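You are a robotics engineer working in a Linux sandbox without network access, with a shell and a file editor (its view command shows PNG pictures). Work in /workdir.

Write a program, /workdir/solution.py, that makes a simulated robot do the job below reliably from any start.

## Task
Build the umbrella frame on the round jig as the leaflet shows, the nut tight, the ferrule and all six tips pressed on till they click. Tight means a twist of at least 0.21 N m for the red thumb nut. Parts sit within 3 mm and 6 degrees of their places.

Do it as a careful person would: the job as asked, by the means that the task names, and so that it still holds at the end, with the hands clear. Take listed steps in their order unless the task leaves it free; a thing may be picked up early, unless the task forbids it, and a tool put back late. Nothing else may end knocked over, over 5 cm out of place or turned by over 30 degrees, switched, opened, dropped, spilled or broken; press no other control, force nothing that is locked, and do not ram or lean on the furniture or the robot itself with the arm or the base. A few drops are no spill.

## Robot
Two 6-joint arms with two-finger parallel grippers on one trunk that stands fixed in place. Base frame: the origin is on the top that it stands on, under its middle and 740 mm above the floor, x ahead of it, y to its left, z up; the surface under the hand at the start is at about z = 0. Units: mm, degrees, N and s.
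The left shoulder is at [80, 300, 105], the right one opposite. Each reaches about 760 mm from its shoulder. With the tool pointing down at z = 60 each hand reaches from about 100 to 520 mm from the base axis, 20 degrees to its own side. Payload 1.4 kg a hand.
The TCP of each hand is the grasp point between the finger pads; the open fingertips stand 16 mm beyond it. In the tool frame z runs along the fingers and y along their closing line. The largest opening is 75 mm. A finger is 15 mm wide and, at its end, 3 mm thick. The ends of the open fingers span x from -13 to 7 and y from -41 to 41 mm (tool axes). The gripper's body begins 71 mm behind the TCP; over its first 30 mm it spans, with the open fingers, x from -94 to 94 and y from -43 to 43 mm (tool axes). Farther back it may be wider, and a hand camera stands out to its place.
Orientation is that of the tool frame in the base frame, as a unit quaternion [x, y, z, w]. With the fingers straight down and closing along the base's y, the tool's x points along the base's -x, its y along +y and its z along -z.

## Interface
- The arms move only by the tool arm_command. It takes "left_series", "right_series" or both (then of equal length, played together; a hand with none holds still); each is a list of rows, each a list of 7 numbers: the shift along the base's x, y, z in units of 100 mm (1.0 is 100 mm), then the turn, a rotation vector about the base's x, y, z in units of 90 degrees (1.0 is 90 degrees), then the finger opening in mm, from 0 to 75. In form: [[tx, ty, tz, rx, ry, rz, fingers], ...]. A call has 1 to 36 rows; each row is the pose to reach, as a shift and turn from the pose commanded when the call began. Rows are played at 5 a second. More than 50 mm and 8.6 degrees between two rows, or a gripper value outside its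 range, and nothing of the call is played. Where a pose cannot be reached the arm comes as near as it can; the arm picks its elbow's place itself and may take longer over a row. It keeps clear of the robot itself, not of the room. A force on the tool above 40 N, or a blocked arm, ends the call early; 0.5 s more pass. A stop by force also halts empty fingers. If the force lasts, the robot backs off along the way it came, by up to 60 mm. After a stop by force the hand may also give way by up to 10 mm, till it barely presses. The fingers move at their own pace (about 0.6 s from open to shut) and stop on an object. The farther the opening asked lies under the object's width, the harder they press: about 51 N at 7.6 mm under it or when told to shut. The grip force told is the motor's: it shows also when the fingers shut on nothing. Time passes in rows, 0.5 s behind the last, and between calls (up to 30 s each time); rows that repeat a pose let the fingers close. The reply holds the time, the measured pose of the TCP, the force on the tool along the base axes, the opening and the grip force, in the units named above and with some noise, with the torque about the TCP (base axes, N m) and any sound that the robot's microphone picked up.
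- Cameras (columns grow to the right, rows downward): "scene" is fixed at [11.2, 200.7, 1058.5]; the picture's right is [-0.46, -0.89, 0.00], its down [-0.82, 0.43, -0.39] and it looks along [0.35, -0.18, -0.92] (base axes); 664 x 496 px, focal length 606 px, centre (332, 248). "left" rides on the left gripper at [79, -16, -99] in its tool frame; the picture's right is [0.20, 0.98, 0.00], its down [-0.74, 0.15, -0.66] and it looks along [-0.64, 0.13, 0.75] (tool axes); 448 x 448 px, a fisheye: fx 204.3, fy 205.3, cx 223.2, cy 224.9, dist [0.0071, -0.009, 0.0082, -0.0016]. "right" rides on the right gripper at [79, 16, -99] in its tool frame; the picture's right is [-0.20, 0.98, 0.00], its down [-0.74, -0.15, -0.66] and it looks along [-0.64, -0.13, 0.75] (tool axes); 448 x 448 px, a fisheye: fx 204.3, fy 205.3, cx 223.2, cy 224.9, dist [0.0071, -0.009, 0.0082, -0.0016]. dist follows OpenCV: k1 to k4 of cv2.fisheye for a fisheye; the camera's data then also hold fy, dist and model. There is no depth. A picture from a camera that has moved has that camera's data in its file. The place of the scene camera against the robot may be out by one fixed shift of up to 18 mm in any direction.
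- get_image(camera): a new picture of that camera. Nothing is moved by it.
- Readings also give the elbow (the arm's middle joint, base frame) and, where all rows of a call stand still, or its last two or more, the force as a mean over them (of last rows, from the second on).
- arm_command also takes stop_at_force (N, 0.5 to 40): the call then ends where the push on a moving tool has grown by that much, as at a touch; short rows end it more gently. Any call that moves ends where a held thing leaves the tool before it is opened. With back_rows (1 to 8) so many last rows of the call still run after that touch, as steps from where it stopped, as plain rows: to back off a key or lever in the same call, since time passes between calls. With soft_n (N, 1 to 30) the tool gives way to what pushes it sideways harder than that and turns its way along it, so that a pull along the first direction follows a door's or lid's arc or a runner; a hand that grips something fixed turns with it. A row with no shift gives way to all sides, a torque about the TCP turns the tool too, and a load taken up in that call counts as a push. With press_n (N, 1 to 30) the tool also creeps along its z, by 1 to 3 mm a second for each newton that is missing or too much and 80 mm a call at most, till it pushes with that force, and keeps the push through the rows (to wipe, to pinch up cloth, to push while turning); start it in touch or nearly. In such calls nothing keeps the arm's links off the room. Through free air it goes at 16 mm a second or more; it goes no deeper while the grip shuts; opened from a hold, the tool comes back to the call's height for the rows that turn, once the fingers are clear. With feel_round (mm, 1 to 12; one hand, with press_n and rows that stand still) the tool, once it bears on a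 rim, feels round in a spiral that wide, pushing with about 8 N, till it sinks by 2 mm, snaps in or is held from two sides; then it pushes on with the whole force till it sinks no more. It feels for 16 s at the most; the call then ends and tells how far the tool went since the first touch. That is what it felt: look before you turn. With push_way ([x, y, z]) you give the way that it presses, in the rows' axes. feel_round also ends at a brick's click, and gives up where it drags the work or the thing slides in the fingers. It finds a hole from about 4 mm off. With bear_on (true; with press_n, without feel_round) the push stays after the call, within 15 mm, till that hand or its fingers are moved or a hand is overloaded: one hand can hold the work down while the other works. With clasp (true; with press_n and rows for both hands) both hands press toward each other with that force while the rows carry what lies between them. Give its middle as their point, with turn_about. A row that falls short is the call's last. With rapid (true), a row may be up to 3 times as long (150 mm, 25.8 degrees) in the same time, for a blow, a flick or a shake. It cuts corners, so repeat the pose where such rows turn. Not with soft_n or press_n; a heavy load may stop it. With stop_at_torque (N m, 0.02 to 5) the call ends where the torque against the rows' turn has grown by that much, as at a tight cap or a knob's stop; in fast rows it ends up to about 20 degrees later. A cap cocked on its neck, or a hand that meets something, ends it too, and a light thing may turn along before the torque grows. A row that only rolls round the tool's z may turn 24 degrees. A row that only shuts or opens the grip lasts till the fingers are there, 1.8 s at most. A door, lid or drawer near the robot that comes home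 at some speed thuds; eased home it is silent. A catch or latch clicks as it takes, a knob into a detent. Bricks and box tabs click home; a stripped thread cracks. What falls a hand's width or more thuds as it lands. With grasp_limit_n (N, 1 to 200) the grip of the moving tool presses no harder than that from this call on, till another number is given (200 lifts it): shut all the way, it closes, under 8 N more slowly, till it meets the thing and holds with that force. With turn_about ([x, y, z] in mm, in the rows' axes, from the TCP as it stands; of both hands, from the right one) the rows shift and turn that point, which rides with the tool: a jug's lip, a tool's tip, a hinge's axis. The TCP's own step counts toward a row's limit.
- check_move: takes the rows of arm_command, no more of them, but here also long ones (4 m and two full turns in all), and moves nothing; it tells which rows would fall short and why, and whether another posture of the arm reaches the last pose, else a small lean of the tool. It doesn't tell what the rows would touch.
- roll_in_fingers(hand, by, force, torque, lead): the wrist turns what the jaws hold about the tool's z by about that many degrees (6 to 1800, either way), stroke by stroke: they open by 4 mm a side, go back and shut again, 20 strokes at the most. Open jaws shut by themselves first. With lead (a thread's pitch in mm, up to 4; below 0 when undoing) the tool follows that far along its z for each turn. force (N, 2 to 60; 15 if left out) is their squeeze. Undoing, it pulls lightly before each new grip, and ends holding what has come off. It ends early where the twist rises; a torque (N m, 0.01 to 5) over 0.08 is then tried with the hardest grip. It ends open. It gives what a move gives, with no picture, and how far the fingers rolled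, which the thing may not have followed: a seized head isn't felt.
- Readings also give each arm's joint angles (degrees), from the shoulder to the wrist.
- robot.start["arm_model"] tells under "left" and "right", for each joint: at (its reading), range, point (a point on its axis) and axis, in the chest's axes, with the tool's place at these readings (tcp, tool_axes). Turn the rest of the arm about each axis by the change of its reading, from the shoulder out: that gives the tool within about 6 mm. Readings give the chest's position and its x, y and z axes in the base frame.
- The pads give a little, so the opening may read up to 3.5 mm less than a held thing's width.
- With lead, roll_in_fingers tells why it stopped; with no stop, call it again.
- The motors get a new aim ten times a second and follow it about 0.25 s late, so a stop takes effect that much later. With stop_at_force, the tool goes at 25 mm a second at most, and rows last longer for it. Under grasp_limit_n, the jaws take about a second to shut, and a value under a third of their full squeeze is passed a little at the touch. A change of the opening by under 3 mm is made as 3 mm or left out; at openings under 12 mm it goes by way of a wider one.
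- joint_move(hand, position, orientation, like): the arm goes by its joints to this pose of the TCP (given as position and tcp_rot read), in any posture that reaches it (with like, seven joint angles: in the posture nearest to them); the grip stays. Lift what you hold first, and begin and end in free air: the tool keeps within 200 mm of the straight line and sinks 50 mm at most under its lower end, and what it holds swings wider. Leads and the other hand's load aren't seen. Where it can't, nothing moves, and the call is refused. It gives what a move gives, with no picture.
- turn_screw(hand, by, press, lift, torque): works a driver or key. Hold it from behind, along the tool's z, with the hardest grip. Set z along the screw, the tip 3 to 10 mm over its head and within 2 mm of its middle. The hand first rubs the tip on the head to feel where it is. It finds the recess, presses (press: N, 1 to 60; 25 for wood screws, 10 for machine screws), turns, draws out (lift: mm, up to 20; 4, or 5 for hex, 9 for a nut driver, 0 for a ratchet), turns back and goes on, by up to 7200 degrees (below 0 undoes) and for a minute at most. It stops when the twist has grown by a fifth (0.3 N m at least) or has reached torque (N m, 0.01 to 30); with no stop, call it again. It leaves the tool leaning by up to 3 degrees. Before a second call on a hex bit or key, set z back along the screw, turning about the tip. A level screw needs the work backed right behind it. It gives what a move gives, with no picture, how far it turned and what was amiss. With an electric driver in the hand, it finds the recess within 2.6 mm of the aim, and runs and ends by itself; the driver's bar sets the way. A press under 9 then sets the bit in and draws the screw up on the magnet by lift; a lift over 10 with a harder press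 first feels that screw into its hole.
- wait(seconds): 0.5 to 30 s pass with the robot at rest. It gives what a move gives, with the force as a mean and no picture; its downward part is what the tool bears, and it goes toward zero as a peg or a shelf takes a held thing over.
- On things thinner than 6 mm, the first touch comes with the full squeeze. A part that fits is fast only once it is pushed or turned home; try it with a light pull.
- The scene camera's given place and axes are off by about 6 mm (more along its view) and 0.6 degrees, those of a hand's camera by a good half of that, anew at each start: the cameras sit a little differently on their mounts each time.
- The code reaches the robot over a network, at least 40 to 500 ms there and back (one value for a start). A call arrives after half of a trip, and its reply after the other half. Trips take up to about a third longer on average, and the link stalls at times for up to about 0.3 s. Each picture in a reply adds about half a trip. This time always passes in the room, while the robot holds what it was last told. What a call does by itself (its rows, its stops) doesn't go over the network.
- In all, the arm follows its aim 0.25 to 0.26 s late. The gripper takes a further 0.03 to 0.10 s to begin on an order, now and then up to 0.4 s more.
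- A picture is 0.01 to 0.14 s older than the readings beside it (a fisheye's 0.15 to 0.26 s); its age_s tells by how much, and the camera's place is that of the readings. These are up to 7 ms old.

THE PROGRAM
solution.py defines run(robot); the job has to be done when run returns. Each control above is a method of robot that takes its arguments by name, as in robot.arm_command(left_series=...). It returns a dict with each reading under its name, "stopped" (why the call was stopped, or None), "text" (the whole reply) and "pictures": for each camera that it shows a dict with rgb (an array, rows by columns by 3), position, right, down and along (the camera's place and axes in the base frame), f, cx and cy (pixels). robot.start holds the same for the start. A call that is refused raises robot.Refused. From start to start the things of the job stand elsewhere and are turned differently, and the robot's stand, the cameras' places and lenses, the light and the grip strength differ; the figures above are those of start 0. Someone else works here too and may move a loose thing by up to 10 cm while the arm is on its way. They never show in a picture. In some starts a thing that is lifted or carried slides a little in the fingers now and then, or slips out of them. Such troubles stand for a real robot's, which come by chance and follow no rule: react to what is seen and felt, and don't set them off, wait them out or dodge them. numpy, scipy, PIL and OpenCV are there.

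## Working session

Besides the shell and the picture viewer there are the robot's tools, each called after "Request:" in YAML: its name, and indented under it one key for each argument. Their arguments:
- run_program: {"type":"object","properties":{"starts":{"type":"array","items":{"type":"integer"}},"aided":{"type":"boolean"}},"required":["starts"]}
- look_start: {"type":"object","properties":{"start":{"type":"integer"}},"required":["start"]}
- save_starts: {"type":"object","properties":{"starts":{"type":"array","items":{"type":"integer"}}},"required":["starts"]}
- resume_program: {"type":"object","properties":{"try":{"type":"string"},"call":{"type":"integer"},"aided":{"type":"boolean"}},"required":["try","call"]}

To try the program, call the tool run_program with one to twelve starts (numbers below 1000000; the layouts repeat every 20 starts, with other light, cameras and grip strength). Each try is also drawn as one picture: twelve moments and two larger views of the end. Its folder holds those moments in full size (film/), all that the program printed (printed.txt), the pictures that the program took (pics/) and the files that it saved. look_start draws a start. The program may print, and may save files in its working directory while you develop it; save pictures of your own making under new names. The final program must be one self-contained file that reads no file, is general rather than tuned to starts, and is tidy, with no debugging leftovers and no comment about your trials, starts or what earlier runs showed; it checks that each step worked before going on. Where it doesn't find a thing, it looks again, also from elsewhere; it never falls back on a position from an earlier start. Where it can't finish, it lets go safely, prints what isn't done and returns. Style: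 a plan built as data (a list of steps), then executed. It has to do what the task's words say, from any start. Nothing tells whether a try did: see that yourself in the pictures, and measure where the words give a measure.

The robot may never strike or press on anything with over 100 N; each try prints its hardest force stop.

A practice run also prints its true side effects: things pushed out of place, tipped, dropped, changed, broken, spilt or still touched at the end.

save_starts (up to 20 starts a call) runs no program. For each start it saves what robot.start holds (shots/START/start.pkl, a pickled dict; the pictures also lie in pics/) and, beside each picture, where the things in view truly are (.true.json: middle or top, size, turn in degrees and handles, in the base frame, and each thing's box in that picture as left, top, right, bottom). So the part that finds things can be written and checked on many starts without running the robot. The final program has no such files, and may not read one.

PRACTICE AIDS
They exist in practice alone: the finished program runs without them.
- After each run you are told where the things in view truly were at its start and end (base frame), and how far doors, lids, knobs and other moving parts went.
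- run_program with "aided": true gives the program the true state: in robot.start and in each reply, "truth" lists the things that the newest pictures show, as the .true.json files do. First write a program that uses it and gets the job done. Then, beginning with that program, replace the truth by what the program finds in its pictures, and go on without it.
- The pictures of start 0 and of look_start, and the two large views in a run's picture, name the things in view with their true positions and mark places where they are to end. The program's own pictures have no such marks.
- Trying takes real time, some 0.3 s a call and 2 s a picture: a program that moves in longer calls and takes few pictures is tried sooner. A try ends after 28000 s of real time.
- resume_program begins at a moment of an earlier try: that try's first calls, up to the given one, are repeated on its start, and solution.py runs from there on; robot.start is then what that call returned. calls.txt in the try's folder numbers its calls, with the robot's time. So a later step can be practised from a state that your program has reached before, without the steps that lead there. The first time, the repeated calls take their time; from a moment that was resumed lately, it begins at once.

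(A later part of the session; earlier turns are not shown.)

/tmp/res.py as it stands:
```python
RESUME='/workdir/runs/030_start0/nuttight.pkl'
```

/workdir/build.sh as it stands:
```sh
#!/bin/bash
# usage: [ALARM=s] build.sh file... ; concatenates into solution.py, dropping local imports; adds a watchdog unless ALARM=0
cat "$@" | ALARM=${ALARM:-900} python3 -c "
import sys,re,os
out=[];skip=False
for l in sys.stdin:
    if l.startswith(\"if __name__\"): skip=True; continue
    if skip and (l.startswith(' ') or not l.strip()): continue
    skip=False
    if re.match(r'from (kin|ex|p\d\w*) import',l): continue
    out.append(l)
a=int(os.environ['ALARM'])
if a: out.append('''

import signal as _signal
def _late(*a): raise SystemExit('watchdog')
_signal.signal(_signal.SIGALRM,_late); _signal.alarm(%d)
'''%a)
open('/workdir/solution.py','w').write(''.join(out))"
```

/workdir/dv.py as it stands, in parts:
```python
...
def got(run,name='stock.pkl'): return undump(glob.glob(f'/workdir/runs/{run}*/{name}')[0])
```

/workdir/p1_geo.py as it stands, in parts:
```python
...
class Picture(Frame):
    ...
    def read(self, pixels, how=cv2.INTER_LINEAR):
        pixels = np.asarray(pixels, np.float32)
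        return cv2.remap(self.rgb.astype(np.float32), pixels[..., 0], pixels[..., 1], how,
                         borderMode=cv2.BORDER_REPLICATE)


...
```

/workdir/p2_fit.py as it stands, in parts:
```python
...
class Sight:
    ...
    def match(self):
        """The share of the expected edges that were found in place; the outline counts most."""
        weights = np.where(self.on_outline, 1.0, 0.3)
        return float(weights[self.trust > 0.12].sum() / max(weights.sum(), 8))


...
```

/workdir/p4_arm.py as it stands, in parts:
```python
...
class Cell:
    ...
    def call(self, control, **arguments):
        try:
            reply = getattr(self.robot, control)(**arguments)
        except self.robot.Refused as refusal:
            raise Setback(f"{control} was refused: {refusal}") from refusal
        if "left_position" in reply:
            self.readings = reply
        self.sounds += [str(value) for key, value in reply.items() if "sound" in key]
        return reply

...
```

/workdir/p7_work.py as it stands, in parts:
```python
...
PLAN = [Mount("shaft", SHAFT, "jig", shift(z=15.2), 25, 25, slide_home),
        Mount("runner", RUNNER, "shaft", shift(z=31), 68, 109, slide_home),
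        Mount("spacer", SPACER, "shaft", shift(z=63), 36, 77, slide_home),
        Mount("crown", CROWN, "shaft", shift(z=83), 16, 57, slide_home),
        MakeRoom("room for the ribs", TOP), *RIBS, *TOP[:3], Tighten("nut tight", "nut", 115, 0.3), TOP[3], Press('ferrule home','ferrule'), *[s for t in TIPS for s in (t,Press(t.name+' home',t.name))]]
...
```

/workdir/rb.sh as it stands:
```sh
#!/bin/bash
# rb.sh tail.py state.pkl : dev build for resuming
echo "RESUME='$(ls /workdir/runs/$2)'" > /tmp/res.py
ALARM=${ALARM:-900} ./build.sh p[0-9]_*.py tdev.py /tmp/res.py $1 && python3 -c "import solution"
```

```bash
cd /workdir; cat p1_geo.py p2_fit.py
```

```text
import collections
import copy
import functools
import itertools

import cv2
import numpy as np
from scipy.optimize import least_squares
from scipy.spatial import ConvexHull
from scipy.spatial.transform import Rotation

X, Y, Z = np.eye(3)


class Setback(Exception):
    """Something did not go as planned; the step may be tried again."""


# ---------------------------------------------------------------- poses (mm, degrees, 4 x 4 matrices)

def length(v):
    return np.linalg.norm(v, axis=-1)


def unit(v):
    v = np.asarray(v, float)
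    return v / np.maximum(length(v), 1e-12)[..., None]


def wrap(angle, period=360.0):
    return (angle + period / 2) % period - period / 2


def heading(v):
    return np.degrees(np.arctan2(v[..., 1], v[..., 0]))


def angle_between(a, b):
    return np.degrees(np.arccos(np.clip((unit(a) * unit(b)).sum(-1), -1, 1)))


def pose(position=(0, 0, 0), rotation=np.eye(3)):
    position = np.asarray(position, float)
    T = np.zeros(max(position.shape[:-1], rotation.shape[:-2]) + (4, 4))
    T[..., :3, :3], T[..., :3, 3], T[..., 3, 3] = rotation, position, 1
    return T


def shift(x=0.0, y=0.0, z=0.0):
    return pose(np.stack(np.broadcast_arrays(x, y, z), -1))


def spin(axis, degrees):
    """Turns about X, Y or Z."""
    k, a = int(axis.argmax()), np.radians(degrees)
    i, j = (k + 1) % 3, (k + 2) % 3
    T = np.zeros(np.shape(a) + (4, 4))
    T[..., k, k] = T[..., 3, 3] = 1
    T[..., i, i] = T[..., j, j] = np.cos(a)
    T[..., j, i], T[..., i, j] = np.sin(a), -np.sin(a)
    return T


def nudge(x):
    """The motion by three shifts and a rotation vector."""
    return pose(x[:3], cv2.Rodrigues(np.radians(np.asarray(x[3:], float)))[0])


def turn_vector(T):
    return Rotation.from_matrix(T[..., :3, :3]).as_rotvec(degrees=True)


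def motion(T):
    """The six numbers that `nudge` makes T from."""
    return np.concatenate([T[..., :3, 3], turn_vector(T)], -1)


def inverse(T):
    R = np.swapaxes(T[..., :3, :3], -1, -2)
    return pose(-(R @ T[..., :3, 3:])[..., 0], R)


def place(T, points):
    points = np.asarray(points, float)
    origin = T[:3, 3] if T.ndim == 2 else T[..., None, :3, 3]
    return points @ np.swapaxes(T[..., :3, :3], -1, -2) + origin


def blend(a, b, shares):
    """Poses on the straight way from a to b."""
    step = motion(inverse(a) @ b)
    return np.array([a @ nudge(step * share) for share in shares])


def combine(*factors):
    """All products of one pose from each list."""
    return functools.reduce(lambda a, b: (a.reshape(-1, 1, 4, 4) @ b.reshape(-1, 4, 4)).reshape(-1, 4, 4), factors)


class Frame:
    """A pose, in the base frame or in a parent frame."""

    def __init__(self, pose, parent=None):
        self.pose, self.parent = pose, parent

    def chain(self):
        return [self] + (self.parent.chain() if self.parent else [])

    def world(self, changes=()):
        T = self.pose @ changes[self] if self in changes else self.pose
        return self.parent.world(changes) @ T if self.parent else T

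    def hang(self, parent):
        """Gives the frame another parent without moving it."""
        T = self.world()
        self.pose, self.parent = inverse(parent.world()) @ T if parent else T, parent


# ---------------------------------------------------------------- pictures

def camera_pose(data):
    u, _, v = np.linalg.svd(np.array([data["right"], data["down"], data["along"]], float).T)
    return pose(data["position"], u @ v)


class Picture(Frame):
    """A picture with its lens; `hand` is the hand that carried the camera, as it stood then."""

    def __init__(self, data, pose, hand=None):
        super().__init__(pose, hand)
        self.rgb = np.asarray(data["rgb"])
        self.focal = np.array([data["f"], data.get("fy", data["f"])], float)
        self.centre = np.array([data["cx"], data["cy"]], float)
        self.dist = data.get("dist")

    def copy(self, pose, parent):
        twin = copy.copy(self)
        twin.pose, twin.parent = pose, parent
        return twin

    def _bend(self, angle):
        a, k = angle * angle, self.dist
        return 1 + a * (k[0] + a * (k[1] + a * (k[2] + a * k[3])))

    def pixels(self, points):
        """Pixels of points in the camera's frame."""
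        if self.dist is None:
            return points[..., :2] / np.maximum(points[..., 2:], 1e-3) * self.focal + self.centre
        r = np.hypot(points[..., 0], points[..., 1]) + 1e-9
        angle = np.minimum(np.arctan2(r, points[..., 2]), 1.5)
        return points[..., :2] * (angle * self._bend(angle) / r)[..., None] * self.focal + self.centre

    def project(self, points):
        return self.pixels(place(inverse(self.world()), points))

    def inside(self, pixels, border=3.0):
        rows, columns = self.rgb.shape[:2]
        if self.dist is not None:
            return length(pixels - [columns / 2, rows / 2]) < columns / 2 - 2 - border
        return (abs(pixels - [columns / 2, rows / 2]) < [columns / 2 - border, rows / 2 - border]).all(-1)

    def read(self, pixels, how=cv2.INTER_LINEAR):
        pixels = np.asarray(pixels, np.float32)
        return cv2.remap(self.rgb.astype(np.float32), pixels[..., 0], pixels[..., 1], how,
                         borderMode=cv2.BORDER_REPLICATE)


# ---------------------------------------------------------------- shapes

def polygon(sides, across, z):
    """Corners of a regular polygon, `across` wide over its flats, with a flat facing along x."""
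    a = (np.arange(sides) + 0.5) * 2 * np.pi / sides
    r = across / 2 / np.cos(np.pi / sides)
    return np.c_[r * np.cos(a), r * np.sin(a), np.full(sides, float(z))]


def corners(xs, ys, zs):
    return np.array(list(itertools.product(xs, ys, zs)), float)


def rectangle(x0, x1, half_width, z):
    return np.array([(x0, -half_width, z), (x1, -half_width, z), (x1, half_width, z), (x0, half_width, z)], float)


class Shape:
    """A rigid body: samples of its sharp edges, the round sides that make its outline,
    and the convex solids that hide and obstruct other things."""

    def __init__(self):
        self.edges = np.zeros((0, 4, 3))
        self.sides = []
        self.solids = []
        self.points = np.zeros((0, 3))

    def _add(self, point, tangent, normal_a, normal_b):
        rows = np.stack(np.broadcast_arrays(point, tangent, normal_a, normal_b), 1)
        self.edges = np.concatenate([self.edges, rows])
        return self

    def line(self, a, b, normal_a, normal_b, count):
        """A straight edge between two faces."""
        a, b = np.asarray(a, float), np.asarray(b, float)
        along = ((np.arange(count) + 1) / (count + 1))[:, None]
        return self._add(a + (b - a) * along, unit(b - a), unit(normal_a), unit(normal_b))

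    def outline(self, points, up, counts, closed=True):
        """The edges of a flat face; the corners run anticlockwise about `up`, round a hole clockwise."""
        ends = list(zip(points, np.roll(points, -1, 0)))[:None if closed else -1]
        for (a, b), count in zip(ends, np.resize(counts, len(ends))):
            self.line(a, b, up, np.cross(b - a, up), count)
        return self

    def solid(self, points):
        points = np.asarray(points, float)
        planes = ConvexHull(points).equations
        planes = planes[np.unique(planes.round(4), axis=0, return_index=True)[1]]
        middle = (points.max(0) + points.min(0)) / 2
        self.solids.append((planes, middle, length(points - middle).max()))
        self.points = np.concatenate([self.points, points])
        return self

    def rod(self, a, b, radius):
        across = np.linalg.svd(np.subtract([b], a))[2][1:]
        ring = polygon(8, 2 * radius, 0)[:, :2] @ across
        return self.solid(np.r_[ring + a, ring + b])

    def prism(self, base, height, counts, upright=2, ends=(-1, 1)):
        top = base + height * Z
        if 1 in ends:
            self.outline(top, Z, counts)
        if -1 in ends:
            self.outline(np.roll(base[::-1], 1, 0), -Z, np.resize(counts, len(base))[::-1])
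        for before, here, after in zip(np.roll(base, 1, 0), base, np.roll(base, -1, 0)):
            self.line(here, here + height * Z, np.cross(here - before, Z), np.cross(after - here, Z), upright)
        return self.solid(np.r_[base, top])

    def lathe(self, profile, spacing=3.0):
        """A round body. The (radius, z) corners run outward along the bottom, up and in again."""
        profile = np.asarray(profile, float)
        run = unit(np.roll(profile, -1, 0) - profile)
        normals = np.c_[run[:, 1], -run[:, 0]]
        for i, ((r0, z0), (r1, z1)) in enumerate(zip(profile, np.roll(profile, -1, 0))):
            before, after = normals[i - 1], normals[i]
            if r0 > 0 and run[i - 1] @ after > 0:
                count = 4 * max(3, int(1.57 * r0 / spacing + 0.37))
                out = polygon(count, 2 * np.cos(np.pi / count), 0)
                self._add(r0 * out + z0 * Z, np.cross(Z, out), before[0] * out + before[1] * Z,
                          after[0] * out + after[1] * Z)
            if z1 > z0:
                self.sides.append((np.eye(4), r0, z0, r1, z1, max(1, int((z1 - z0) / spacing + 0.37))))
                sides = 12 if r0 < 10 else 20 if r0 < 40 else 48
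                across = 2 * np.cos(np.pi / sides)
                self.solid(np.r_[polygon(sides, r0 * across, z0), polygon(sides, r1 * across, z1)])
        return self

    def tube(self, radius, z0, z1, bore=0.0, spacing=3.0):
        return self.lathe([(bore, z0), (radius, z0), (radius, z1), (bore, z1)], spacing)

    def join(self, other, T=np.eye(4)):
        R = T[:3, :3]
        edges = other.edges @ R.T
        edges[:, 0] += T[:3, 3]
        self.edges = np.concatenate([self.edges, edges])
        self.points = np.concatenate([self.points, place(T, other.points)])
        self.sides += [(T @ frame, *rest) for frame, *rest in other.sides]
        for planes, middle, radius in other.solids:
            normals = planes[:, :3] @ R.T
            self.solids.append((np.c_[normals, planes[:, 3] - normals @ T[:3, 3]], place(T, middle), radius))
        return self

    def bounds(self):
        points = self.points if self.solids else self.edges[:, 0]
        return points.min(0), points.max(0)

    def corners(self):
        """The corner points of each solid."""
        return [self.points[(self.points @ planes[:, :3].T + planes[:, 3]).max(1) < 0.01] for planes, *_ in self.solids]

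    def bevelled(self):
        """The solids with further planes that touch their edges, for truer distances."""
        ways = np.array([unit(way) for way in itertools.product((-1, 0, 1), repeat=3) if 1 <= way.count(0) <= 2])
        return [(np.r_[planes, np.c_[ways, -(points @ ways.T).max(0)]], middle, radius)
                for (planes, middle, radius), points in zip(self.solids, self.corners)]

    def samples(self, eye):
        """Edge points, their tangents, their outward normals (zero off the outline) and whether
        they show to an eye that is given in the shape's frame."""
        point, tangent, a, b = self.edges.transpose(1, 0, 2)
        view = unit(eye - point)
        fa, fb = (a * view).sum(1), (b * view).sum(1)
        on_outline = np.minimum(fa, fb) < 0.02
        shows = (np.maximum(fa, fb) > 0.1) & (on_outline | ((a * b).sum(1) < 0.6))
        out = [(point, tangent, (a + b) * on_outline[:, None], shows)]
        for frame, r0, z0, r1, z1, count in self.sides:
            e = (eye - frame[:3, 3]) @ frame[:3, :3]
            slope = (r1 - r0) / (z1 - z0)
            cosine = (r0 + slope * (e[2] - z0)) / (np.hypot(e[0], e[1]) + 1e-9)
            s = np.tile((np.arange(count) + 0.5) / count, 2)[:, None]
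            a = np.arctan2(e[1], e[0]) + np.repeat([-1, 1], count) * np.arccos(min(max(cosine, -1), 1))
            radial = np.stack([np.cos(a), np.sin(a), 0 * a], 1) @ frame[:3, :3].T
            points = frame[:3, 3] + radial * (r0 + (r1 - r0) * s) + (z0 + (z1 - z0) * s) * frame[:3, 2]
            out.append((points, radial * slope + frame[:3, 2], radial, np.full(2 * count, abs(cosine) < 0.9)))
        return [np.concatenate(column) for column in zip(*out)]

    def hides(self, eye, points, grow=-0.25):
        """Which points lie behind one of the solids, all in the shape's frame."""
        hidden = np.zeros(len(points), bool)
        reach = length(points - eye)
        rays = (points - eye) / reach[:, None]
        for planes, middle, radius in self.solids:
            along = rays @ (middle - eye)
            near = np.flatnonzero((((middle - eye) ** 2).sum() - along ** 2 < (radius + 2 * abs(grow)) ** 2)
                                  & (along - radius < reach) & ~hidden)
            if len(near):
                start = planes[:, :3] @ eye + planes[:, 3] - grow
                rate = rays[near] @ planes[:, :3].T
                crossing = -start / np.where(abs(rate) < 1e-9, 1e-9, rate)
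                enter = np.where(rate < 0, crossing, 0).max(1)
                leave = np.where(rate >= 0, crossing, np.inf).min(1)
                hidden[near] = enter < np.minimum(leave, reach[near] - 0.3)
        return hidden

    def distance(self, points, radii, limit):
        """How far balls in the shape's frame are from its solids, up to `limit`."""
        gaps = np.full(len(points), float(limit))
        low, high = self.bounds
        index = np.flatnonzero(np.maximum(low - points, points - high).max(1) < radii + limit)
        points, radii = points[index], radii[index]
        for planes, middle, radius in self.bevelled if len(index) else ():
            near = ((points - middle) ** 2).sum(1) < (radii + radius + limit) ** 2
            gap = (points[near] @ planes[:, :3].T + planes[:, 3]).max(1) - radii[near]
            gaps[index[near]] = np.minimum(gaps[index[near]], gap)
        return gaps


class Body(Frame):
    """A shape at a pose."""

    def __init__(self, shape, pose, parent=None):
        super().__init__(pose, parent)
        self.shape = shape

    def middle(self):
        return place(self.world(), np.mean(self.shape.bounds, 0))

    @property
    def radius(self):
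        return length(np.subtract(*self.shape.bounds)) / 2

    def hides(self, eye, points, grow=1.0):
        back = inverse(self.world())
        return self.shape.hides(place(back, eye), place(back, points), grow)
from p1_geo import *


# ---------------------------------------------------------------- fitting shapes to pictures

class Sight:
    """The edges of one body in one picture; `blockers` are the bodies that may hide it."""

    STEP, GAMMA = 0.5, 1.8

    def __init__(self, picture, body, blockers=(), weight=1.0):
        self.picture, self.body, self.weight = picture, body, weight
        eye = picture.world()[:3, 3]
        line = body.middle() - eye
        self.blockers = []
        for blocker in blockers:
            off = blocker.middle() - eye
            share = np.clip(off @ line / (line @ line), 0, 1)
            if blocker is not body and length(off - share * line) < blocker.radius + body.radius + 5:
                self.blockers.append(blocker)
        self.frames = set(picture.chain()) ^ set(body.chain())

    def locate(self, changes):
        return inverse(self.picture.world(changes)) @ self.body.world(changes)

    def select(self, changes):
        """Picks the edge samples that should show, with their pixels and the directions across them."""
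        T, picture, shape = self.locate(changes), self.picture, self.body.shape
        eye = inverse(T)[:3, 3]
        points, tangents, outward, shows = shape.samples(eye)
        index = np.flatnonzero(shows & picture.inside(picture.pixels(place(T, points))))
        index = index[~shape.hides(eye, points[index])]
        for blocker in self.blockers:
            to_blocker = inverse(blocker.world(changes)) @ self.body.world(changes)
            index = index[~blocker.shape.hides(place(to_blocker, eye), place(to_blocker, points[index]), 0.6)]
        self.index, self.points = index, points[index]
        self.pixels = picture.pixels(place(T, self.points))
        run = picture.pixels(place(T, self.points + 0.1 * tangents[index])) - self.pixels
        away = picture.pixels(place(T, self.points + 0.1 * outward[index])) - self.pixels
        self.normals = unit(run[:, ::-1] * [1, -1])
        self.normals[(away * self.normals).sum(1) < 0] *= -1
        self.on_outline = outward[index].any(1)
        return len(index)

    def search(self, changes, reach):
        """Finds the three likeliest edges across each sample, within `reach` pixels."""
        if not self.select(changes):
            self.found = self.strength = np.zeros((0, 3))
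            return
        steps = np.arange(-reach - 1.5, reach + 1.6, self.STEP)
        line = self.pixels[:, None] + steps[:, None] * self.normals[:, None]
        beside = self.normals[:, None, ::-1] * [1, -1]
        strips = self.picture.read(np.concatenate([line - beside, line, line + beside]), cv2.INTER_CUBIC)
        profile = np.maximum(strips.reshape(3, *line.shape[:2], 3).mean(0), 0)
        light = profile ** self.GAMMA
        slope = (light[:, 4:] + light[:, 3:-1] - light[:, 1:-3] - light[:, :-4]) / 3
        level = profile[:, 3:-3].mean(2)
        slope = np.sqrt((slope ** 2).sum(2) + 3 * ((slope - slope.mean(2, keepdims=True)) ** 2).sum(2))
        before, here, after = slope[:, :-2], slope[:, 1:-1], slope[:, 2:]
        strength = np.where((here >= before) & (here > after), here, 0)
        strength /= self.GAMMA * (level + 3) ** (self.GAMMA - 1) * (level + 40)
        offset = steps[3:-3] + self.STEP * 0.5 * (before - after) / np.minimum(before - 2 * here + after, -1e-6)
        best = np.argsort(-strength, 1)[:, :3]
        self.found = np.take_along_axis(offset, best, 1)
        strength = np.take_along_axis(strength, best, 1)
        self.strength = np.clip((strength - 0.035) / 0.1, 0, 1) * np.sqrt(strength / (strength[:, :1] + 1e-9))

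    def offsets(self, changes):
        moved = self.picture.pixels(place(self.locate(changes), self.points)) - self.pixels
        return (moved * self.normals).sum(1)

    def information(self):
        """How sharply the edges that should show pin the body down, along its own axes."""
        self.select({})
        slopes = np.array([self.offsets({self.body: pose(0.1 * axis)}) for axis in (X, Y, Z)]) / 0.1
        return slopes @ slopes.T

    def misses(self, offsets, scale):
        """Distance of each sample from its likeliest edge, and the trust in that edge."""
        miss = offsets[:, None] - self.found
        trust = self.strength / (1 + (miss / scale) ** 2) ** 2
        best = trust.argmax(1)[:, None]
        self.miss = np.take_along_axis(miss, best, 1)[:, 0]
        self.trust = np.take_along_axis(trust, best, 1)[:, 0]
        return self.miss, self.trust * self.weight

    @property
    def match(self):
        """The share of the expected edges that were found in place; the outline counts most."""
        weights = np.where(self.on_outline, 1.0, 0.3)
        return float(weights[self.trust > 0.12].sum() / max(weights.sum(), 8))


def fit(sights, free, reaches=(6, 3, 2), noise=1.0):
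    """Moves the frames in `free`, each known within six spreads or a covariance, till the sights'
    edges lie on those of the pictures. Returns the frames' new covariances."""
    frames = list(free)
    blocks = [slice(6 * i, 6 * i + 6) for i in range(len(frames))]
    prior = np.zeros((6 * len(frames),) * 2)
    for frame, block in zip(frames, blocks):
        spread = np.asarray(free[frame], float)
        prior[block, block] = np.linalg.inv(spread) if spread.ndim == 2 else np.diag(np.maximum(spread, 1e-3) ** -2)
    x = np.zeros(len(prior))
    changes = {frame: np.eye(4) for frame in frames}
    for reach in reaches:
        slopes, x0 = [], x
        for sight in sights:
            sight.search(changes, reach)
            slopes.append(np.zeros((len(sight.points), len(x))))
            for frame, block in zip(frames, blocks):
                for k in range(6) if frame in sight.frames else ():
                    changed = {**changes, frame: nudge(x[block] + 0.01 * np.eye(6)[k])}
                    slopes[-1][:, block.start + k] = sight.offsets(changed) / 0.01
        for scale in np.geomspace(reach * 0.7, max(reach * 0.25, 0.7), 5):
            hessian, gradient = prior, prior @ x
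            for sight, slope in zip(sights, slopes):
                miss, trust = sight.misses(slope @ (x - x0), scale)
                weighted = slope.T * trust / max(noise, scale) ** 2
                hessian, gradient = hessian + weighted @ slope, gradient + weighted @ miss
            x = x - np.linalg.solve(hessian, gradient)
        changes = {frame: nudge(x[block]) for frame, block in zip(frames, blocks)}
    for sight in sights:
        sight.misses(sight.offsets(changes), 0.8)
    for frame in frames:
        frame.pose = frame.pose @ changes[frame]
    covariance = np.linalg.inv(hessian)
    return {frame: covariance[block, block] for frame, block in zip(frames, blocks)}
```

```bash
cd /workdir; cat tdev.py t6.py t7.py q9.py dv.py v3.py l1.py
```

```text
import pickle,time,io,sys,os
def say(*a): print(*a,flush=True)
class _P(pickle.Pickler):
    def persistent_id(s,o):
        if isinstance(o,Kind): return ('kind',o.name)
        if isinstance(o,type) and globals().get(o.__name__) is o and o.__name__ not in ('Rotation','ConvexHull'): return ('class',o.__name__)
        if type(o).__name__=='function' and globals().get(o.__name__) is o: return ('class',o.__name__)
        if isinstance(o,Shape):
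            for v in list(globals().values()):
                if isinstance(v,Kind) and v.shape is o: return ('shape',v.name)
        if o is _ROBOT[0]: return ('robot',)
_ROBOT=[object()]; CALLS=[0]; LOG=[]
def dump(name,obj):
    for p in PICS: p.tints=None
    with open(name,'wb') as f: _P(f).dump(obj)
def undump(name,robot=None):
    kinds={v.name:v for v in globals().values() if isinstance(v,Kind)}
    class U(pickle.Unpickler):
        def persistent_load(s,p): return kinds[p[1]] if p[0]=='kind' else kinds[p[1]].shape if p[0]=='shape' else globals()[p[1]] if p[0]=='class' else robot
    with open(name,'rb') as f: return U(f).load()
_call=Cell.call
def _counted(self,control,**a):
    CALLS[0]+=1
    r=_call(self,control,**a)
    if r.get('truth'): TRUTH[0]=r['truth']['things'] if isinstance(r['truth'],dict) else r['truth']
    LOG.append((CALLS[0],control,{k:v for k,v in a.items()},{k:v for k,v in r.items() if k!='pictures'}))
    return r
Cell.call=_counted
PICS=[]
_picture=Arm.picture
def _kept(self):
    p=_picture(self); p.call=CALLS[0]; PICS.append(p); return p
Arm.picture=_kept
def begin(robot):
    cv2.setNumThreads(1); np.set_printoptions(precision=2,suppress=True,linewidth=170); _ROBOT[0]=robot
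def resume(robot,path):
    st=undump(path,robot); CALLS[0]=st['calls']; st['cell'].readings={**st['cell'].readings,**robot.start}
    for a in st['cell'].arms:
        if not hasattr(a,'lens'): a.claims=[]; a.lens=Picture(pickle.load(open('/workdir/shots/0/start.pkl','rb'))['pictures'][a.name],np.eye(4))
        if robot and length((a.read_pose()-a.commanded)[:3,3])>15: a.restart(); a.sense(); a.opening=a.width
    return st
TRUTH=[[]]
def true_note(f):
    T=TRUTH[0]; hub=[t for t in T if t['name'] in ('white crown','umbrella shaft')]
    c=[t for t in T if f.part.kind.name in t['name'] and t['centre'][2]>50]
    if not hub or not c: return ''
    h=np.mean([t['centre'][:2] for t in hub],0); m=inverse(f.cell.jig.pose)@np.r_[f.part.middle(),1]; a=heading(f.part.middle()-f.cell.jig.pose[:3,3])
    t=min(c,key=lambda t:abs(wrap(heading(np.array(t['centre'][:2])-h)-a))+abs(t['centre'][2]-m[2])); d=np.array(t['centre'][:2])-h
    return 'true-mine r %.1f z %.1f tilt %d'%(length(d)-length(m[:2]),t['centre'][2]-m[2],t['tilt'])
def run(robot):
    begin(robot); t=time.time(); c=time.process_time()
    cell=Cell(robot); jig,samples=survey(cell); refine_calibration(cell,jig,samples)
    parts=take_stock(cell,jig)
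    for a in cell.arms: park(a)
    say('calls',CALLS[0],len(parts),' '.join('%s(%.0f %.0f)'%(p.kind.name,*p.middle()[:2]) for p in parts[12:]),'real %d cpu %d'%(time.time()-t,time.process_time()-c))
    cell.pictures=[]
    dump('stock.pkl',dict(cell=cell,jig=jig,parts=parts,calls=CALLS[0]))
    dump('pics.pkl',PICS)
def run(robot):
    begin(robot); t=time.time()
    st=resume(robot,RESUME); cell,done=st['cell'],st.get('done') or {'jig':st['jig']}; cell.jig=done['jig']
    for a in cell.arms: a.retreat=getattr(a,'retreat',[])
    if CALLS[0]==582: cell.right.grip(cell.right.opening,grasp_limit_n=200)
    try:
        for step in PLAN:
            if step.name not in done:
                for attempt in range(4):
                    try: done[step.name]=step.run(cell,done); break
                    except Setback as e:
                        say('setback',e)
                        if attempt==3: raise
                        recover(cell)
                dump(step.name.replace(' ','')+'.pkl',dict(cell=cell,done=done,calls=CALLS[0])); say('DONE',step.name,CALLS[0],cell.readings['clock']); cell.sounds.clear()
    except Setback as e: say('SETBACK',e)
    finally: dump('pics.pkl',PICS); dump('log.pkl',LOG); say('real %d'%(time.time()-t))
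from dv import *
st=undump('/workdir/runs/030_start0/nuttight.pkl'); cell,done=st['cell'],st['done']; globals()['DRY']=True
for step in PLAN:
    if step.name in done: continue
    t=time.time()
    if isinstance(step,Mount):
        part=cell.loose(step.kind)[0]; part.parent=done[step.base]; part.pose=step.seat@shift(z=2.5); done[step.name]=part
    else: step.run(cell,done); print('%.1fs'%(time.time()-t))
"""loads all modules and the dev tail into one namespace"""
import os,re,sys,glob
os.environ['OMP_NUM_THREADS']='1'
from dev import save,crop,draw,rms,truth,plot,Fake
for _f in sorted(glob.glob('/workdir/p[0-9]_*.py'))+['/workdir/tdev.py']:
    exec(compile(re.sub(r'(?m)^from p\d\w* import \*$','',open(_f).read()),_f,'exec'),globals())
cv2.setNumThreads(1)
def got(run,name='stock.pkl'): return undump(glob.glob(f'/workdir/runs/{run}*/{name}')[0])
from dv import *
P={p.call:p for p in got(sys.argv[1],'pics.pkl')}; cell=got(sys.argv[1],sys.argv[2])['cell']; ims=[]
for a in sys.argv[3:]:
    p=P[int(a)]; S=[Sight(p,b,[*p.robot,*cell.bodies]) for b in cell.bodies]
    ims.append(draw(S,(0,0,448,448),1.3,text=a,r=0.7))
save(ims,min(3,len(ims)))
from dv import *
L=got(sys.argv[1],'log.pkl'); a,b=int(sys.argv[2]),int(sys.argv[3])
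for n,c,args,r in L:
    if a<=n<=b and c!='get_image':
        h='left' if 'left_series' in args else 'right'; rows=np.array(args.get(h+'_series',[[0]*7]))
        print(n,h[0],len(rows),(rows[-1,:3]*100).round(1),{k:v for k,v in args.items() if 'series' not in k} or '',r['clock'],r[h+'_position'],r[h+'_ft_force'],r[h+'_grip_width'],r['stopped'] or '',[ (k,v) for k,v in r.items() if not re.match('left_|right_|chest|clock|text|stopped',k)] or '')
```

```bash
cd /workdir; sed -i "s/globals()\['DRY'\]=True/import dv; dv.DRY=True/" q9.py; timeout 500 python3 q9.py
```

```text
press ferrule right -32.5 36.0 [40. 24. 67. 76. 88. -5.]
0.1s
press tip 1 left -16.4 18.0 [16. 39. 71. 46. 48. 50.]
0.0s
press tip 2 left -34.1 36.0 [  5.   5. 154. -41.  34.  95.]
0.1s
press tip 3 left -34.8 36.0 [ 88. -14. 151. -16. 152.  -2.]
0.1s
press tip 4 right -27.5 32.0 [ 80. -57. 166.   6. 141.   5.]
0.1s
press tip 5 right -34.6 36.0 [-14.  17. 118.  57.  30.  60.]
0.1s
press tip 6 right -21.1 24.0 [ 0. 41. 86. 29. 15. 32.]
0.0s
```

```bash
cd /workdir; sed -i 's/        for step in PLAN:/        for step in PLAN[:STOP]:/' t7.py; echo "STOP=17" >> t7.py; python3 - <<'E'
import sys; sys.argv=['x']
from dv import *
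print([(i,s.name) for i,s in enumerate(PLAN)])
E
ALARM=900 ./rb.sh t7.py 030_start0/nuttight.pkl
```

```text
[(0, 'shaft'), (1, 'runner'), (2, 'spacer'), (3, 'crown'), (4, 'room for the ribs'), (5, 'rib 1'), (6, 'rib 2'), (7, 'rib 3'), (8, 'rib 4'), (9, 'rib 5'), (10, 'rib 6'), (11, 'cover'), (12, 'washer'), (13, 'nut'), (14, 'nut tight'), (15, 'ferrule'), (16, 'ferrule home'), (17, 'tip 1'), (18, 'tip 1 home'), (19, 'tip 2'), (20, 'tip 2 home'), (21, 'tip 3'), (22, 'tip 3 home'), (23, 'tip 4'), (24, 'tip 4 home'), (25, 'tip 5'), (26, 'tip 5 home'), (27, 'tip 6'), (28, 'tip 6 home')]
```

Request:
resume_program:
  try: "030_start0"
  call: 582

```text
start 0: the program ran to its end; ended at 1494 s after 49 calls; force stops 0; side effects: none; picture: runs/032_start0/film.png
truly, at the start (base frame, mm): umbrella shaft middle [473.0, 346.0, 81.0], turned -92.0 degrees; black runner middle [571.0, 433.0, 16.0], turned -175.0 degrees; cream spacer middle [139.0, 198.0, 10.0], turned 159.0 degrees; white crown middle [288.0, 211.0, 8.0], turned -165.0 degrees; black rib middle [367.0, -299.0, 20.0], turned 109.0 degrees; black rib middle [404.0, -290.0, 20.0], turned 109.0 degrees; black rib middle [441.0, -280.0, 20.0], turned 109.0 degrees; black rib middle [475.0, -262.0, 20.0], turned 109.0 degrees; black rib middle [512.0, -253.0, 20.0], turned 109.0 degrees; black rib middle [549.0, -244.0, 20.0], turned 109.0 degrees; black cover middle [184.0, 13.0, 4.0], turned -19.0 degrees; blue washer middle [481.0, -116.0, 4.0], turned -67.0 degrees; yellow tip middle [473.0, 301.0, 16.0], turned -92.0 degrees; yellow tip middle [471.0, 268.0, 16.0], turned -92.0 degrees; yellow tip middle [470.0, 235.0, 16.0], turned -92.0 degrees; yellow tip middle [469.0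, 202.0, 16.0], turned -92.0 degrees
truly, at the end (base frame, mm): black runner middle [360.0, -50.0, 62.0], turned 104.0 degrees; white crown middle [360.0, -50.0, 106.0], turned 146.0 degrees; black rib middle [291.0, -5.0, 109.0], turned 155.0 degrees; black rib middle [287.0, -87.0, 109.0], turned -145.0 degrees; black rib middle [433.0, -13.0, 109.0], turned 22.0 degrees; black rib middle [356.0, -132.0, 109.0], turned -92.0 degrees; black rib middle [364.0, 32.0, 109.0], turned 88.0 degrees; black rib middle [429.0, -94.0, 109.0], turned -38.0 degrees; black cover middle [359.0, -50.0, 118.0], turned -24.0 degrees; blue washer middle [361.0, -50.0, 126.0], turned 81.0 degrees; yellow tip middle [472.0, 300.0, 16.0], turned -92.0 degrees; yellow tip middle [471.0, 267.0, 16.0], turned -92.0 degrees; yellow tip middle [469.0, 234.0, 16.0], turned -92.0 degrees; yellow tip middle [468.0, 201.0, 16.0], turned -92.0 degrees; yellow tip middle [467.0, 168.0, 16.0], turned -92.0 degrees; yellow tip middle [466.0, 135.0, 16.0], turned -92.0 degrees
take ferrule right 585 match 1.00 [-0.3 -3.3  1.6 -4.6  0.  -0.2]
  miss [-1.   0.6  1.   0.1 -0.2 -0. ] width 13.8 F [0.4, -0.8, 2.4]
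  witness 80 0.85 -> 0.24 1 [33. 42. 37. 71. 66. 10.] [-17.  90.  95.]
  first tilt 57 [ 38. -15. 120.  19.  83.  -4.]
  watch 594 97 62 90 88 90 84 [-2.8 -0.1 13.9 -0.4  1.4 -0.1] inhand [ 0.2 -0.1 -0.6  2. ] 
  watch 597 94 72 92 100 89 84 [ 0.2  0.6  6.1 -0.5  0.9  0.4] inhand [-0.1 -0.1 -0.9  3.1] 
  enter [ 1.   0.1 -9.8 -0.5  0.9 -0.1] [0.1, -0.3, 1.3] []
  watch 600 93 64 0 0 82 83 [ 2.1  0.1 -9.6 -0.1 -0.6 -0.1] inhand [ 0.1 -0.  -0.3  1.5] 
  on [ 3.  -0.9  2.3  0.  -1.  -0.2] [-2.0, -1.2, 0.1]
DONE ferrule 603 1445.5
press ferrule right -32.5 36.0 [40. 24. 66. 76. 88. -5.]
  seen [0.83, 0.0, 0.87] [ 0.7  0.1 -0.1 -0.2 -0.4 -0. ]
  grip 13.8 [ 0.3 -0.3  0.4  0.1  0.1  0. ]
  4.0 612 1.5 1.2 0.4 [ 0.  1.  1.  0. -0. -0.] F -0.0 6.1 [] 
  6.0 613 1.4 0.8 0.2 [-0.  2.  1.  1. -0. -0.] F 6.3 0.8 [] 
  8.0 614 1.8 1.2 0.4 [-0.  2.  2.  1. -0.  0.] F 6.0 1.1 [] 
  10.0 615 2.1 1.4 0.6 [-0.  2.  2.  1. -0. -0.] F 7.8 2.2 [] 
  12.0 616 2.4 1.5 0.6 [-0.  3.  3.  1. -0. -0.] F 9.3 1.0 [] 
  14.0 617 2.7 1.1 0.7 [-0.  3.  3.  1. -0.  0.] F 11.8 0.5 [] 
  16.0 618 3.0 1.1 0.6 [ 0.  4.  4.  1. -0. -0.] F 15.7 0.7 [] 
  18.0 619 3.5 1.2 0.5 [-0.  5.  4.  2. -0. -0.] F 16.5 0.9 [] 
  20.0 620 3.7 1.7 0.7 [-0.  5.  4.  2. -0. -0.] F 18.7 1.0 [] 
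  22.0 621 5.2 2.7 0.9 [ 0.  6.  4.  2. -0. -0.] F 22.7 1.7 [] 
  24.0 622 6.7 2.5 1.0 [-0.  6.  5.  2. -0. -0.] F 22.3 1.7 [] 
  26.0 623 7.0 3.5 0.9 [-0.  7.  5.  3. -0. -0.] F 24.4 0.5 [] 
  28.0 624 9.0 3.5 1.3 [-0.  7.  5.  3. -0. -0.] F 26.1 1.5 [] 
  30.0 625 11.2 3.6 1.6 [-0.  7.  5.  3. -0. -0.] F 27.0 0.4 [] 
  32.0 626 11.3 4.4 1.7 [-0.  8.  6.  3. -0. -0.] F 26.0 3.2 [] 
  34.0 627 11.7 4.6 1.7 [-0.  9.  6.  4. -0. -0.] F 28.2 3.5 [] 
  36.0 628 11.9 4.7 1.6 [-0.  9.  6.  4. -0. -0.] F 30.3 2.3 [] 
DONE ferrule home 631 1493.8
real 65
```

```bash
cd /workdir; python3 - <<'E'
from dv import *
L=got('032','log.pkl')
for n,c,a,r in L:
    if n in (611,619,621,622,625,630): print(n,r['text'].replace('\n',' | ')[:1100]); print()
print([(n,r['right_grip_width'],r['right_grasp_force']) for n,c,a,r in L if c!='get_image' and n>608])
E
cat runs/032_start0/calls.txt | tail -25 | cut -c1-160; ls runs/032_start0/film
```

```text
611 clock: 1464.3 | left_position: [299.3, 360.2, 275.1] | left_tcp_rot: [-0.145, 0.951, 0.03, 0.271] | left_ft_force: [0.8, -0.2, 1.0] | left_mean force: [0.39, -0.31, 0.88] | left_moment: [-0.02, 0.01, 0.02] | left_grip_width: 39.8 | left_grasp_force: 0.1 | left_joint angles: [-14.4, -15.2, 0.0, 84.4, 79.2, 90.2, 2.8] | left_elbow: [11.9, 288.0, 359.9] | right_position: [358.3, -49.0, 167.6] | right_tcp_rot: [-0.368, 0.92, 0.055, 0.123] | right_ft_force: [1.4, 0.5, 0.4] | right_mean force: [2.16, 1.47, 1.38] | right_moment: [-0.03, 0.03, 0.01] | right_grip_width: 13.8 | right_grasp_force: 51.3 | right_joint angles: [39.8, 23.1, 0.0, 66.1, 75.3, 88.3, -3.6] | right_elbow: [155.0, -221.0, 348.1] | right joints allow a turn about the tool's z of: [120.0, -120.0] | chest position: [-0.1, 0.2, 105.1] | chest axes: [[1.0, 0.0, 0.0], [0.0, 1.0, 0.0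], [0.0, 0.0, 1.0]]

619 clock: 1475.5 | left_position: [299.2, 360.3, 275.0] | left_tcp_rot: [-0.145, 0.951, 0.03, 0.27] | left_ft_force: [2.0, -0.3, 1.1] | left_moment: [-0.03, -0.02, -0.03] | left_grip_width: 39.8 | left_grasp_force: 0.0 | left_joint angles: [-14.5, -15.2, 0.0, 84.5, 79.2, 90.2, 2.8] | left_elbow: [11.9, 288.0, 359.9] | right_position: [357.1, -49.1, 164.5] | right_tcp_rot: [-0.369, 0.92, 0.053, 0.121] | right_ft_force: [-0.4, -0.8, 16.5] | right_moment: [0.03, -0.02, -0.04] | right_grip_width: 13.8 | right_grasp_force: 51.0 | right_joint angles: [39.9, 23.1, 0.0, 66.8, 75.0, 88.5, -3.5] | right_elbow: [155.1, -220.7, 348.1] | right joints allow a turn about the tool's z of: [120.0, -120.0] | chest position: [-0.1, 0.2, 105.1] | chest axes: [[1.0, 0.0, 0.0002], [0.0, 1.0, 0.0], [-0.0002, 0.0, 1.0]]

621 clock: 1478.2 | left_position: [299.2, 360.4, 274.9] | left_tcp_rot: [-0.145, 0.951, 0.03, 0.27] | left_ft_force: [0.9, -0.5, 1.0] | left_moment: [-0.03, -0.01, 0.0] | left_grip_width: 39.8 | left_grasp_force: 0.0 | left_joint angles: [-14.5, -15.2, 0.0, 84.5, 79.2, 90.2, 2.8] | left_elbow: [11.9, 288.0, 359.9] | right_position: [356.6, -50.8, 162.8] | right_tcp_rot: [-0.368, 0.921, 0.052, 0.117] | right_ft_force: [1.2, 1.2, 22.7] | right_moment: [0.01, -0.03, -0.01] | right_grip_width: 13.8 | right_grasp_force: 50.9 | right_joint angles: [39.9, 23.1, 0.0, 67.2, 75.0, 88.6, -3.5] | right_elbow: [155.1, -220.7, 348.1] | right joints allow a turn about the tool's z of: [120.0, -120.0] | chest position: [-0.1, 0.2, 105.1] | chest axes: [[1.0, 0.0, 0.0002], [0.0, 1.0, 0.0], [-0.0002, 0.0, 1.0]]

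622 clock: 1479.6 | left_position: [299.2, 360.3, 274.9] | left_tcp_rot: [-0.145, 0.951, 0.03, 0.27] | left_ft_force: [0.3, -0.9, 1.2] | left_moment: [-0.05, 0.01, 0.0] | left_grip_width: 39.8 | left_grasp_force: 0.0 | left_joint angles: [-14.5, -15.2, 0.0, 84.5, 79.2, 90.2, 2.8] | left_elbow: [11.9, 288.0, 359.9] | right_position: [356.0, -49.8, 161.3] | right_tcp_rot: [-0.369, 0.921, 0.053, 0.116] | right_ft_force: [0.8, 1.5, 22.3] | right_moment: [0.03, -0.06, -0.01] | right_grip_width: 13.8 | right_grasp_force: 50.8 | right_joint angles: [39.9, 23.2, 0.0, 67.4, 74.8, 88.4, -3.5] | right_elbow: [155.0, -220.2, 348.1] | right joints allow a turn about the tool's z of: [120.0, -120.0] | chest position: [-0.1, 0.2, 105.1] | chest axes: [[1.0, 0.0, 0.0003], [0.0, 1.0, 0.0], [-0.0003, 0.0, 1.0]] | heard: snap

625 clock: 1483.8 | left_position: [299.1, 360.4, 274.9] | left_tcp_rot: [-0.145, 0.951, 0.03, 0.27] | left_ft_force: [0.2, -0.3, 1.1] | left_moment: [0.01, -0.02, 0.04] | left_grip_width: 39.8 | left_grasp_force: 0.1 | left_joint angles: [-14.5, -15.2, 0.0, 84.5, 79.2, 90.2, 2.8] | left_elbow: [11.9, 288.0, 359.9] | right_position: [354.8, -50.0, 156.8] | right_tcp_rot: [-0.369, 0.921, 0.051, 0.111] | right_ft_force: [-0.1, 0.5, 27.0] | right_moment: [0.09, -0.1, -0.01] | right_grip_width: 13.8 | right_grasp_force: 50.7 | right_joint angles: [40.0, 23.4, 0.0, 68.2, 74.5, 88.5, -3.5] | right_elbow: [155.1, -220.1, 347.0] | right joints allow a turn about the tool's z of: [120.0, -120.0] | chest position: [-0.1, 0.2, 105.1] | chest axes: [[1.0, 0.0, 0.0003], [0.0, 1.0, 0.0], [-0.0003, 0.0, 1.0]]

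630 clock: 1492.1 | left_position: [299.1, 360.3, 274.7] | left_tcp_rot: [-0.145, 0.951, 0.03, 0.27] | left_ft_force: [0.4, -0.5, 0.0] | left_mean force: [0.76, -0.16, 0.65] | left_moment: [0.01, 0.0, -0.01] | left_grip_width: 39.8 | left_grasp_force: 0.0 | left_joint angles: [-14.5, -15.3, 0.0, 84.5, 79.2, 90.2, 2.8] | left_elbow: [11.9, 288.0, 359.9] | right_position: [357.6, -49.0, 169.7] | right_tcp_rot: [-0.366, 0.921, 0.054, 0.124] | right_ft_force: [-1.2, -1.2, -1.9] | right_mean force: [-2.09, -1.84, -1.92] | right_moment: [0.02, -0.01, 0.03] | right_grip_width: 26.9 | right_grasp_force: 0.1 | right_joint angles: [39.9, 23.1, 0.0, 65.7, 75.6, 88.5, -3.3] | right_elbow: [155.0, -221.0, 348.2] | right joints allow a turn about the tool's z of: [120.0, -120.0] | chest position: [-0.1, 0.2, 105.1] | chest axes: [[1.0, 0.0, 0.0], [0.0, 1.0, 0.0], [0.0, 0.0, 1.0]]

[(609, 26.9, 0.0), (610, 26.9, 0.1), (611, 13.8, 51.3), (612, 13.8, 51.0), (613, 13.8, 50.7), (614, 13.8, 51.1), (615, 13.8, 50.9), (616, 13.8, 51.4), (617, 13.8, 51.1), (618, 13.8, 51.1), (619, 13.8, 51.0), (620, 13.8, 50.8), (621, 13.8, 50.9), (622, 13.8, 50.8), (623, 13.8, 51.0), (624, 13.8, 50.9), (625, 13.8, 50.7), (626, 13.8, 51.3), (627, 13.8, 51.2), (628, 13.8, 51.1), (629, 13.8, 51.6), (630, 26.9, 0.1), (631, 26.9, 0.1)]
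607 1455.3 s arm_command
608 1457.7 s arm_command
609 1460.1 s arm_command
610 1462.1 s arm_command
611 1464.3 s arm_command
612 1465.8 s arm_command
613 1467.2 s arm_command
614 1468.6 s arm_command
615 1470.0 s arm_command
616 1471.4 s arm_command
617 1472.8 s arm_command
618 1474.2 s arm_command
619 1475.5 s arm_command
620 1476.9 s arm_command
621 1478.2 s arm_command
622 1479.6 s arm_command
623 1481.0 s arm_command
624 1482.4 s arm_command
625 1483.8 s arm_command
626 1485.2 s arm_command
627 1486.5 s arm_command
628 1487.9 s arm_command
629 1490.3 s arm_command
630 1492.1 s arm_command
631 1493.8 s arm_command
00_1396s.png
01_1396s.png
02_1396s.png
03_1470s.png
04_1470s.png
05_1470s.png
06_1470s.png
07_1470s.png
08_1470s.png
09_1494s.png
10_1494s.png
11_1494s.png
```

View /workdir/runs/032_start0/film.png

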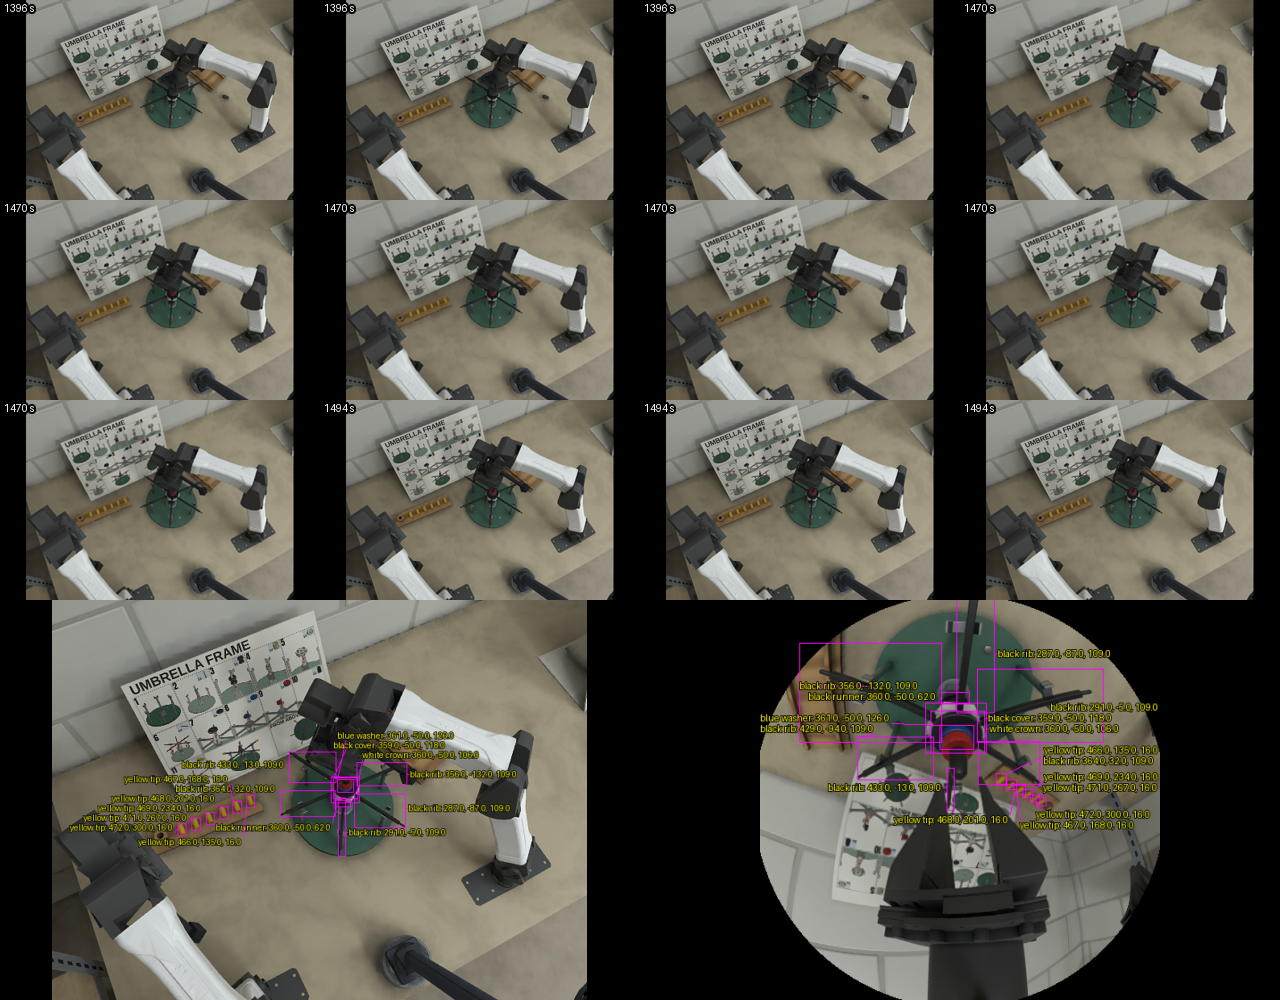

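```bash
cd /workdir; python3 - <<'E'
from dv import *
for r in ['022','023','024','025','026','027','028','029','030','031','032']:
    try: L=got(r,'log.pkl')
    except Exception as e: continue
    print(r,[(n,k,v) for n,c,a,rep in L for k,v in rep.items() if 'heard' in k], {k for n,c,a,rep in L for k in rep if not re.match('left_|right_|chest|clock|text|stopped|truth',k)})
E
```

```text
022 [] {"right joints allow a turn about the tool's z of", "left joints allow a turn about the tool's z of", 'taken'}
023 [] {"right joints allow a turn about the tool's z of", 'taken'}
024 [] {"right joints allow a turn about the tool's z of", "left joints allow a turn about the tool's z of", 'taken'}
025 [] {"right joints allow a turn about the tool's z of", "left joints allow a turn about the tool's z of", 'taken'}
026 [] {"right joints allow a turn about the tool's z of", "left joints allow a turn about the tool's z of", 'taken'}
027 [] {"right joints allow a turn about the tool's z of", "left joints allow a turn about the tool's z of", 'taken'}
028 [] {'right hand out of reach, approached as far as the arm can', "left joints allow a turn about the tool's z of", "right joints allow a turn about the tool's z of", 'left hand out of reach, approached as far as the arm can'}
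029 [] {"right joints allow a turn about the tool's z of", 'taken'}
030 [] {"right joints allow a turn about the tool's z of", "left joints allow a turn about the tool's z of", 'taken'}
031 [] {"right joints allow a turn about the tool's z of", "left joints allow a turn about the tool's z of", 'taken', 'stops so far'}
032 [(622, 'heard', 'snap')] {"right joints allow a turn about the tool's z of", "left joints allow a turn about the tool's z of", 'taken', 'heard'}
```

```bash
cd /workdir; python3 - <<'E'
s=open('p4_arm.py').read()
s=s.replace('''self.sounds += [str(value) for key, value in reply.items() if "sound" in key]''','''self.sounds += [str(reply["heard"])] if reply.get("heard") else []''')
open('p4_arm.py','w').write(s)
E
sed -i 's/^STOP=.*/STOP=21/' t7.py; ALARM=900 ./rb.sh t7.py 032_start0/ferrulehome.pkl
```

```text
(no output)
```

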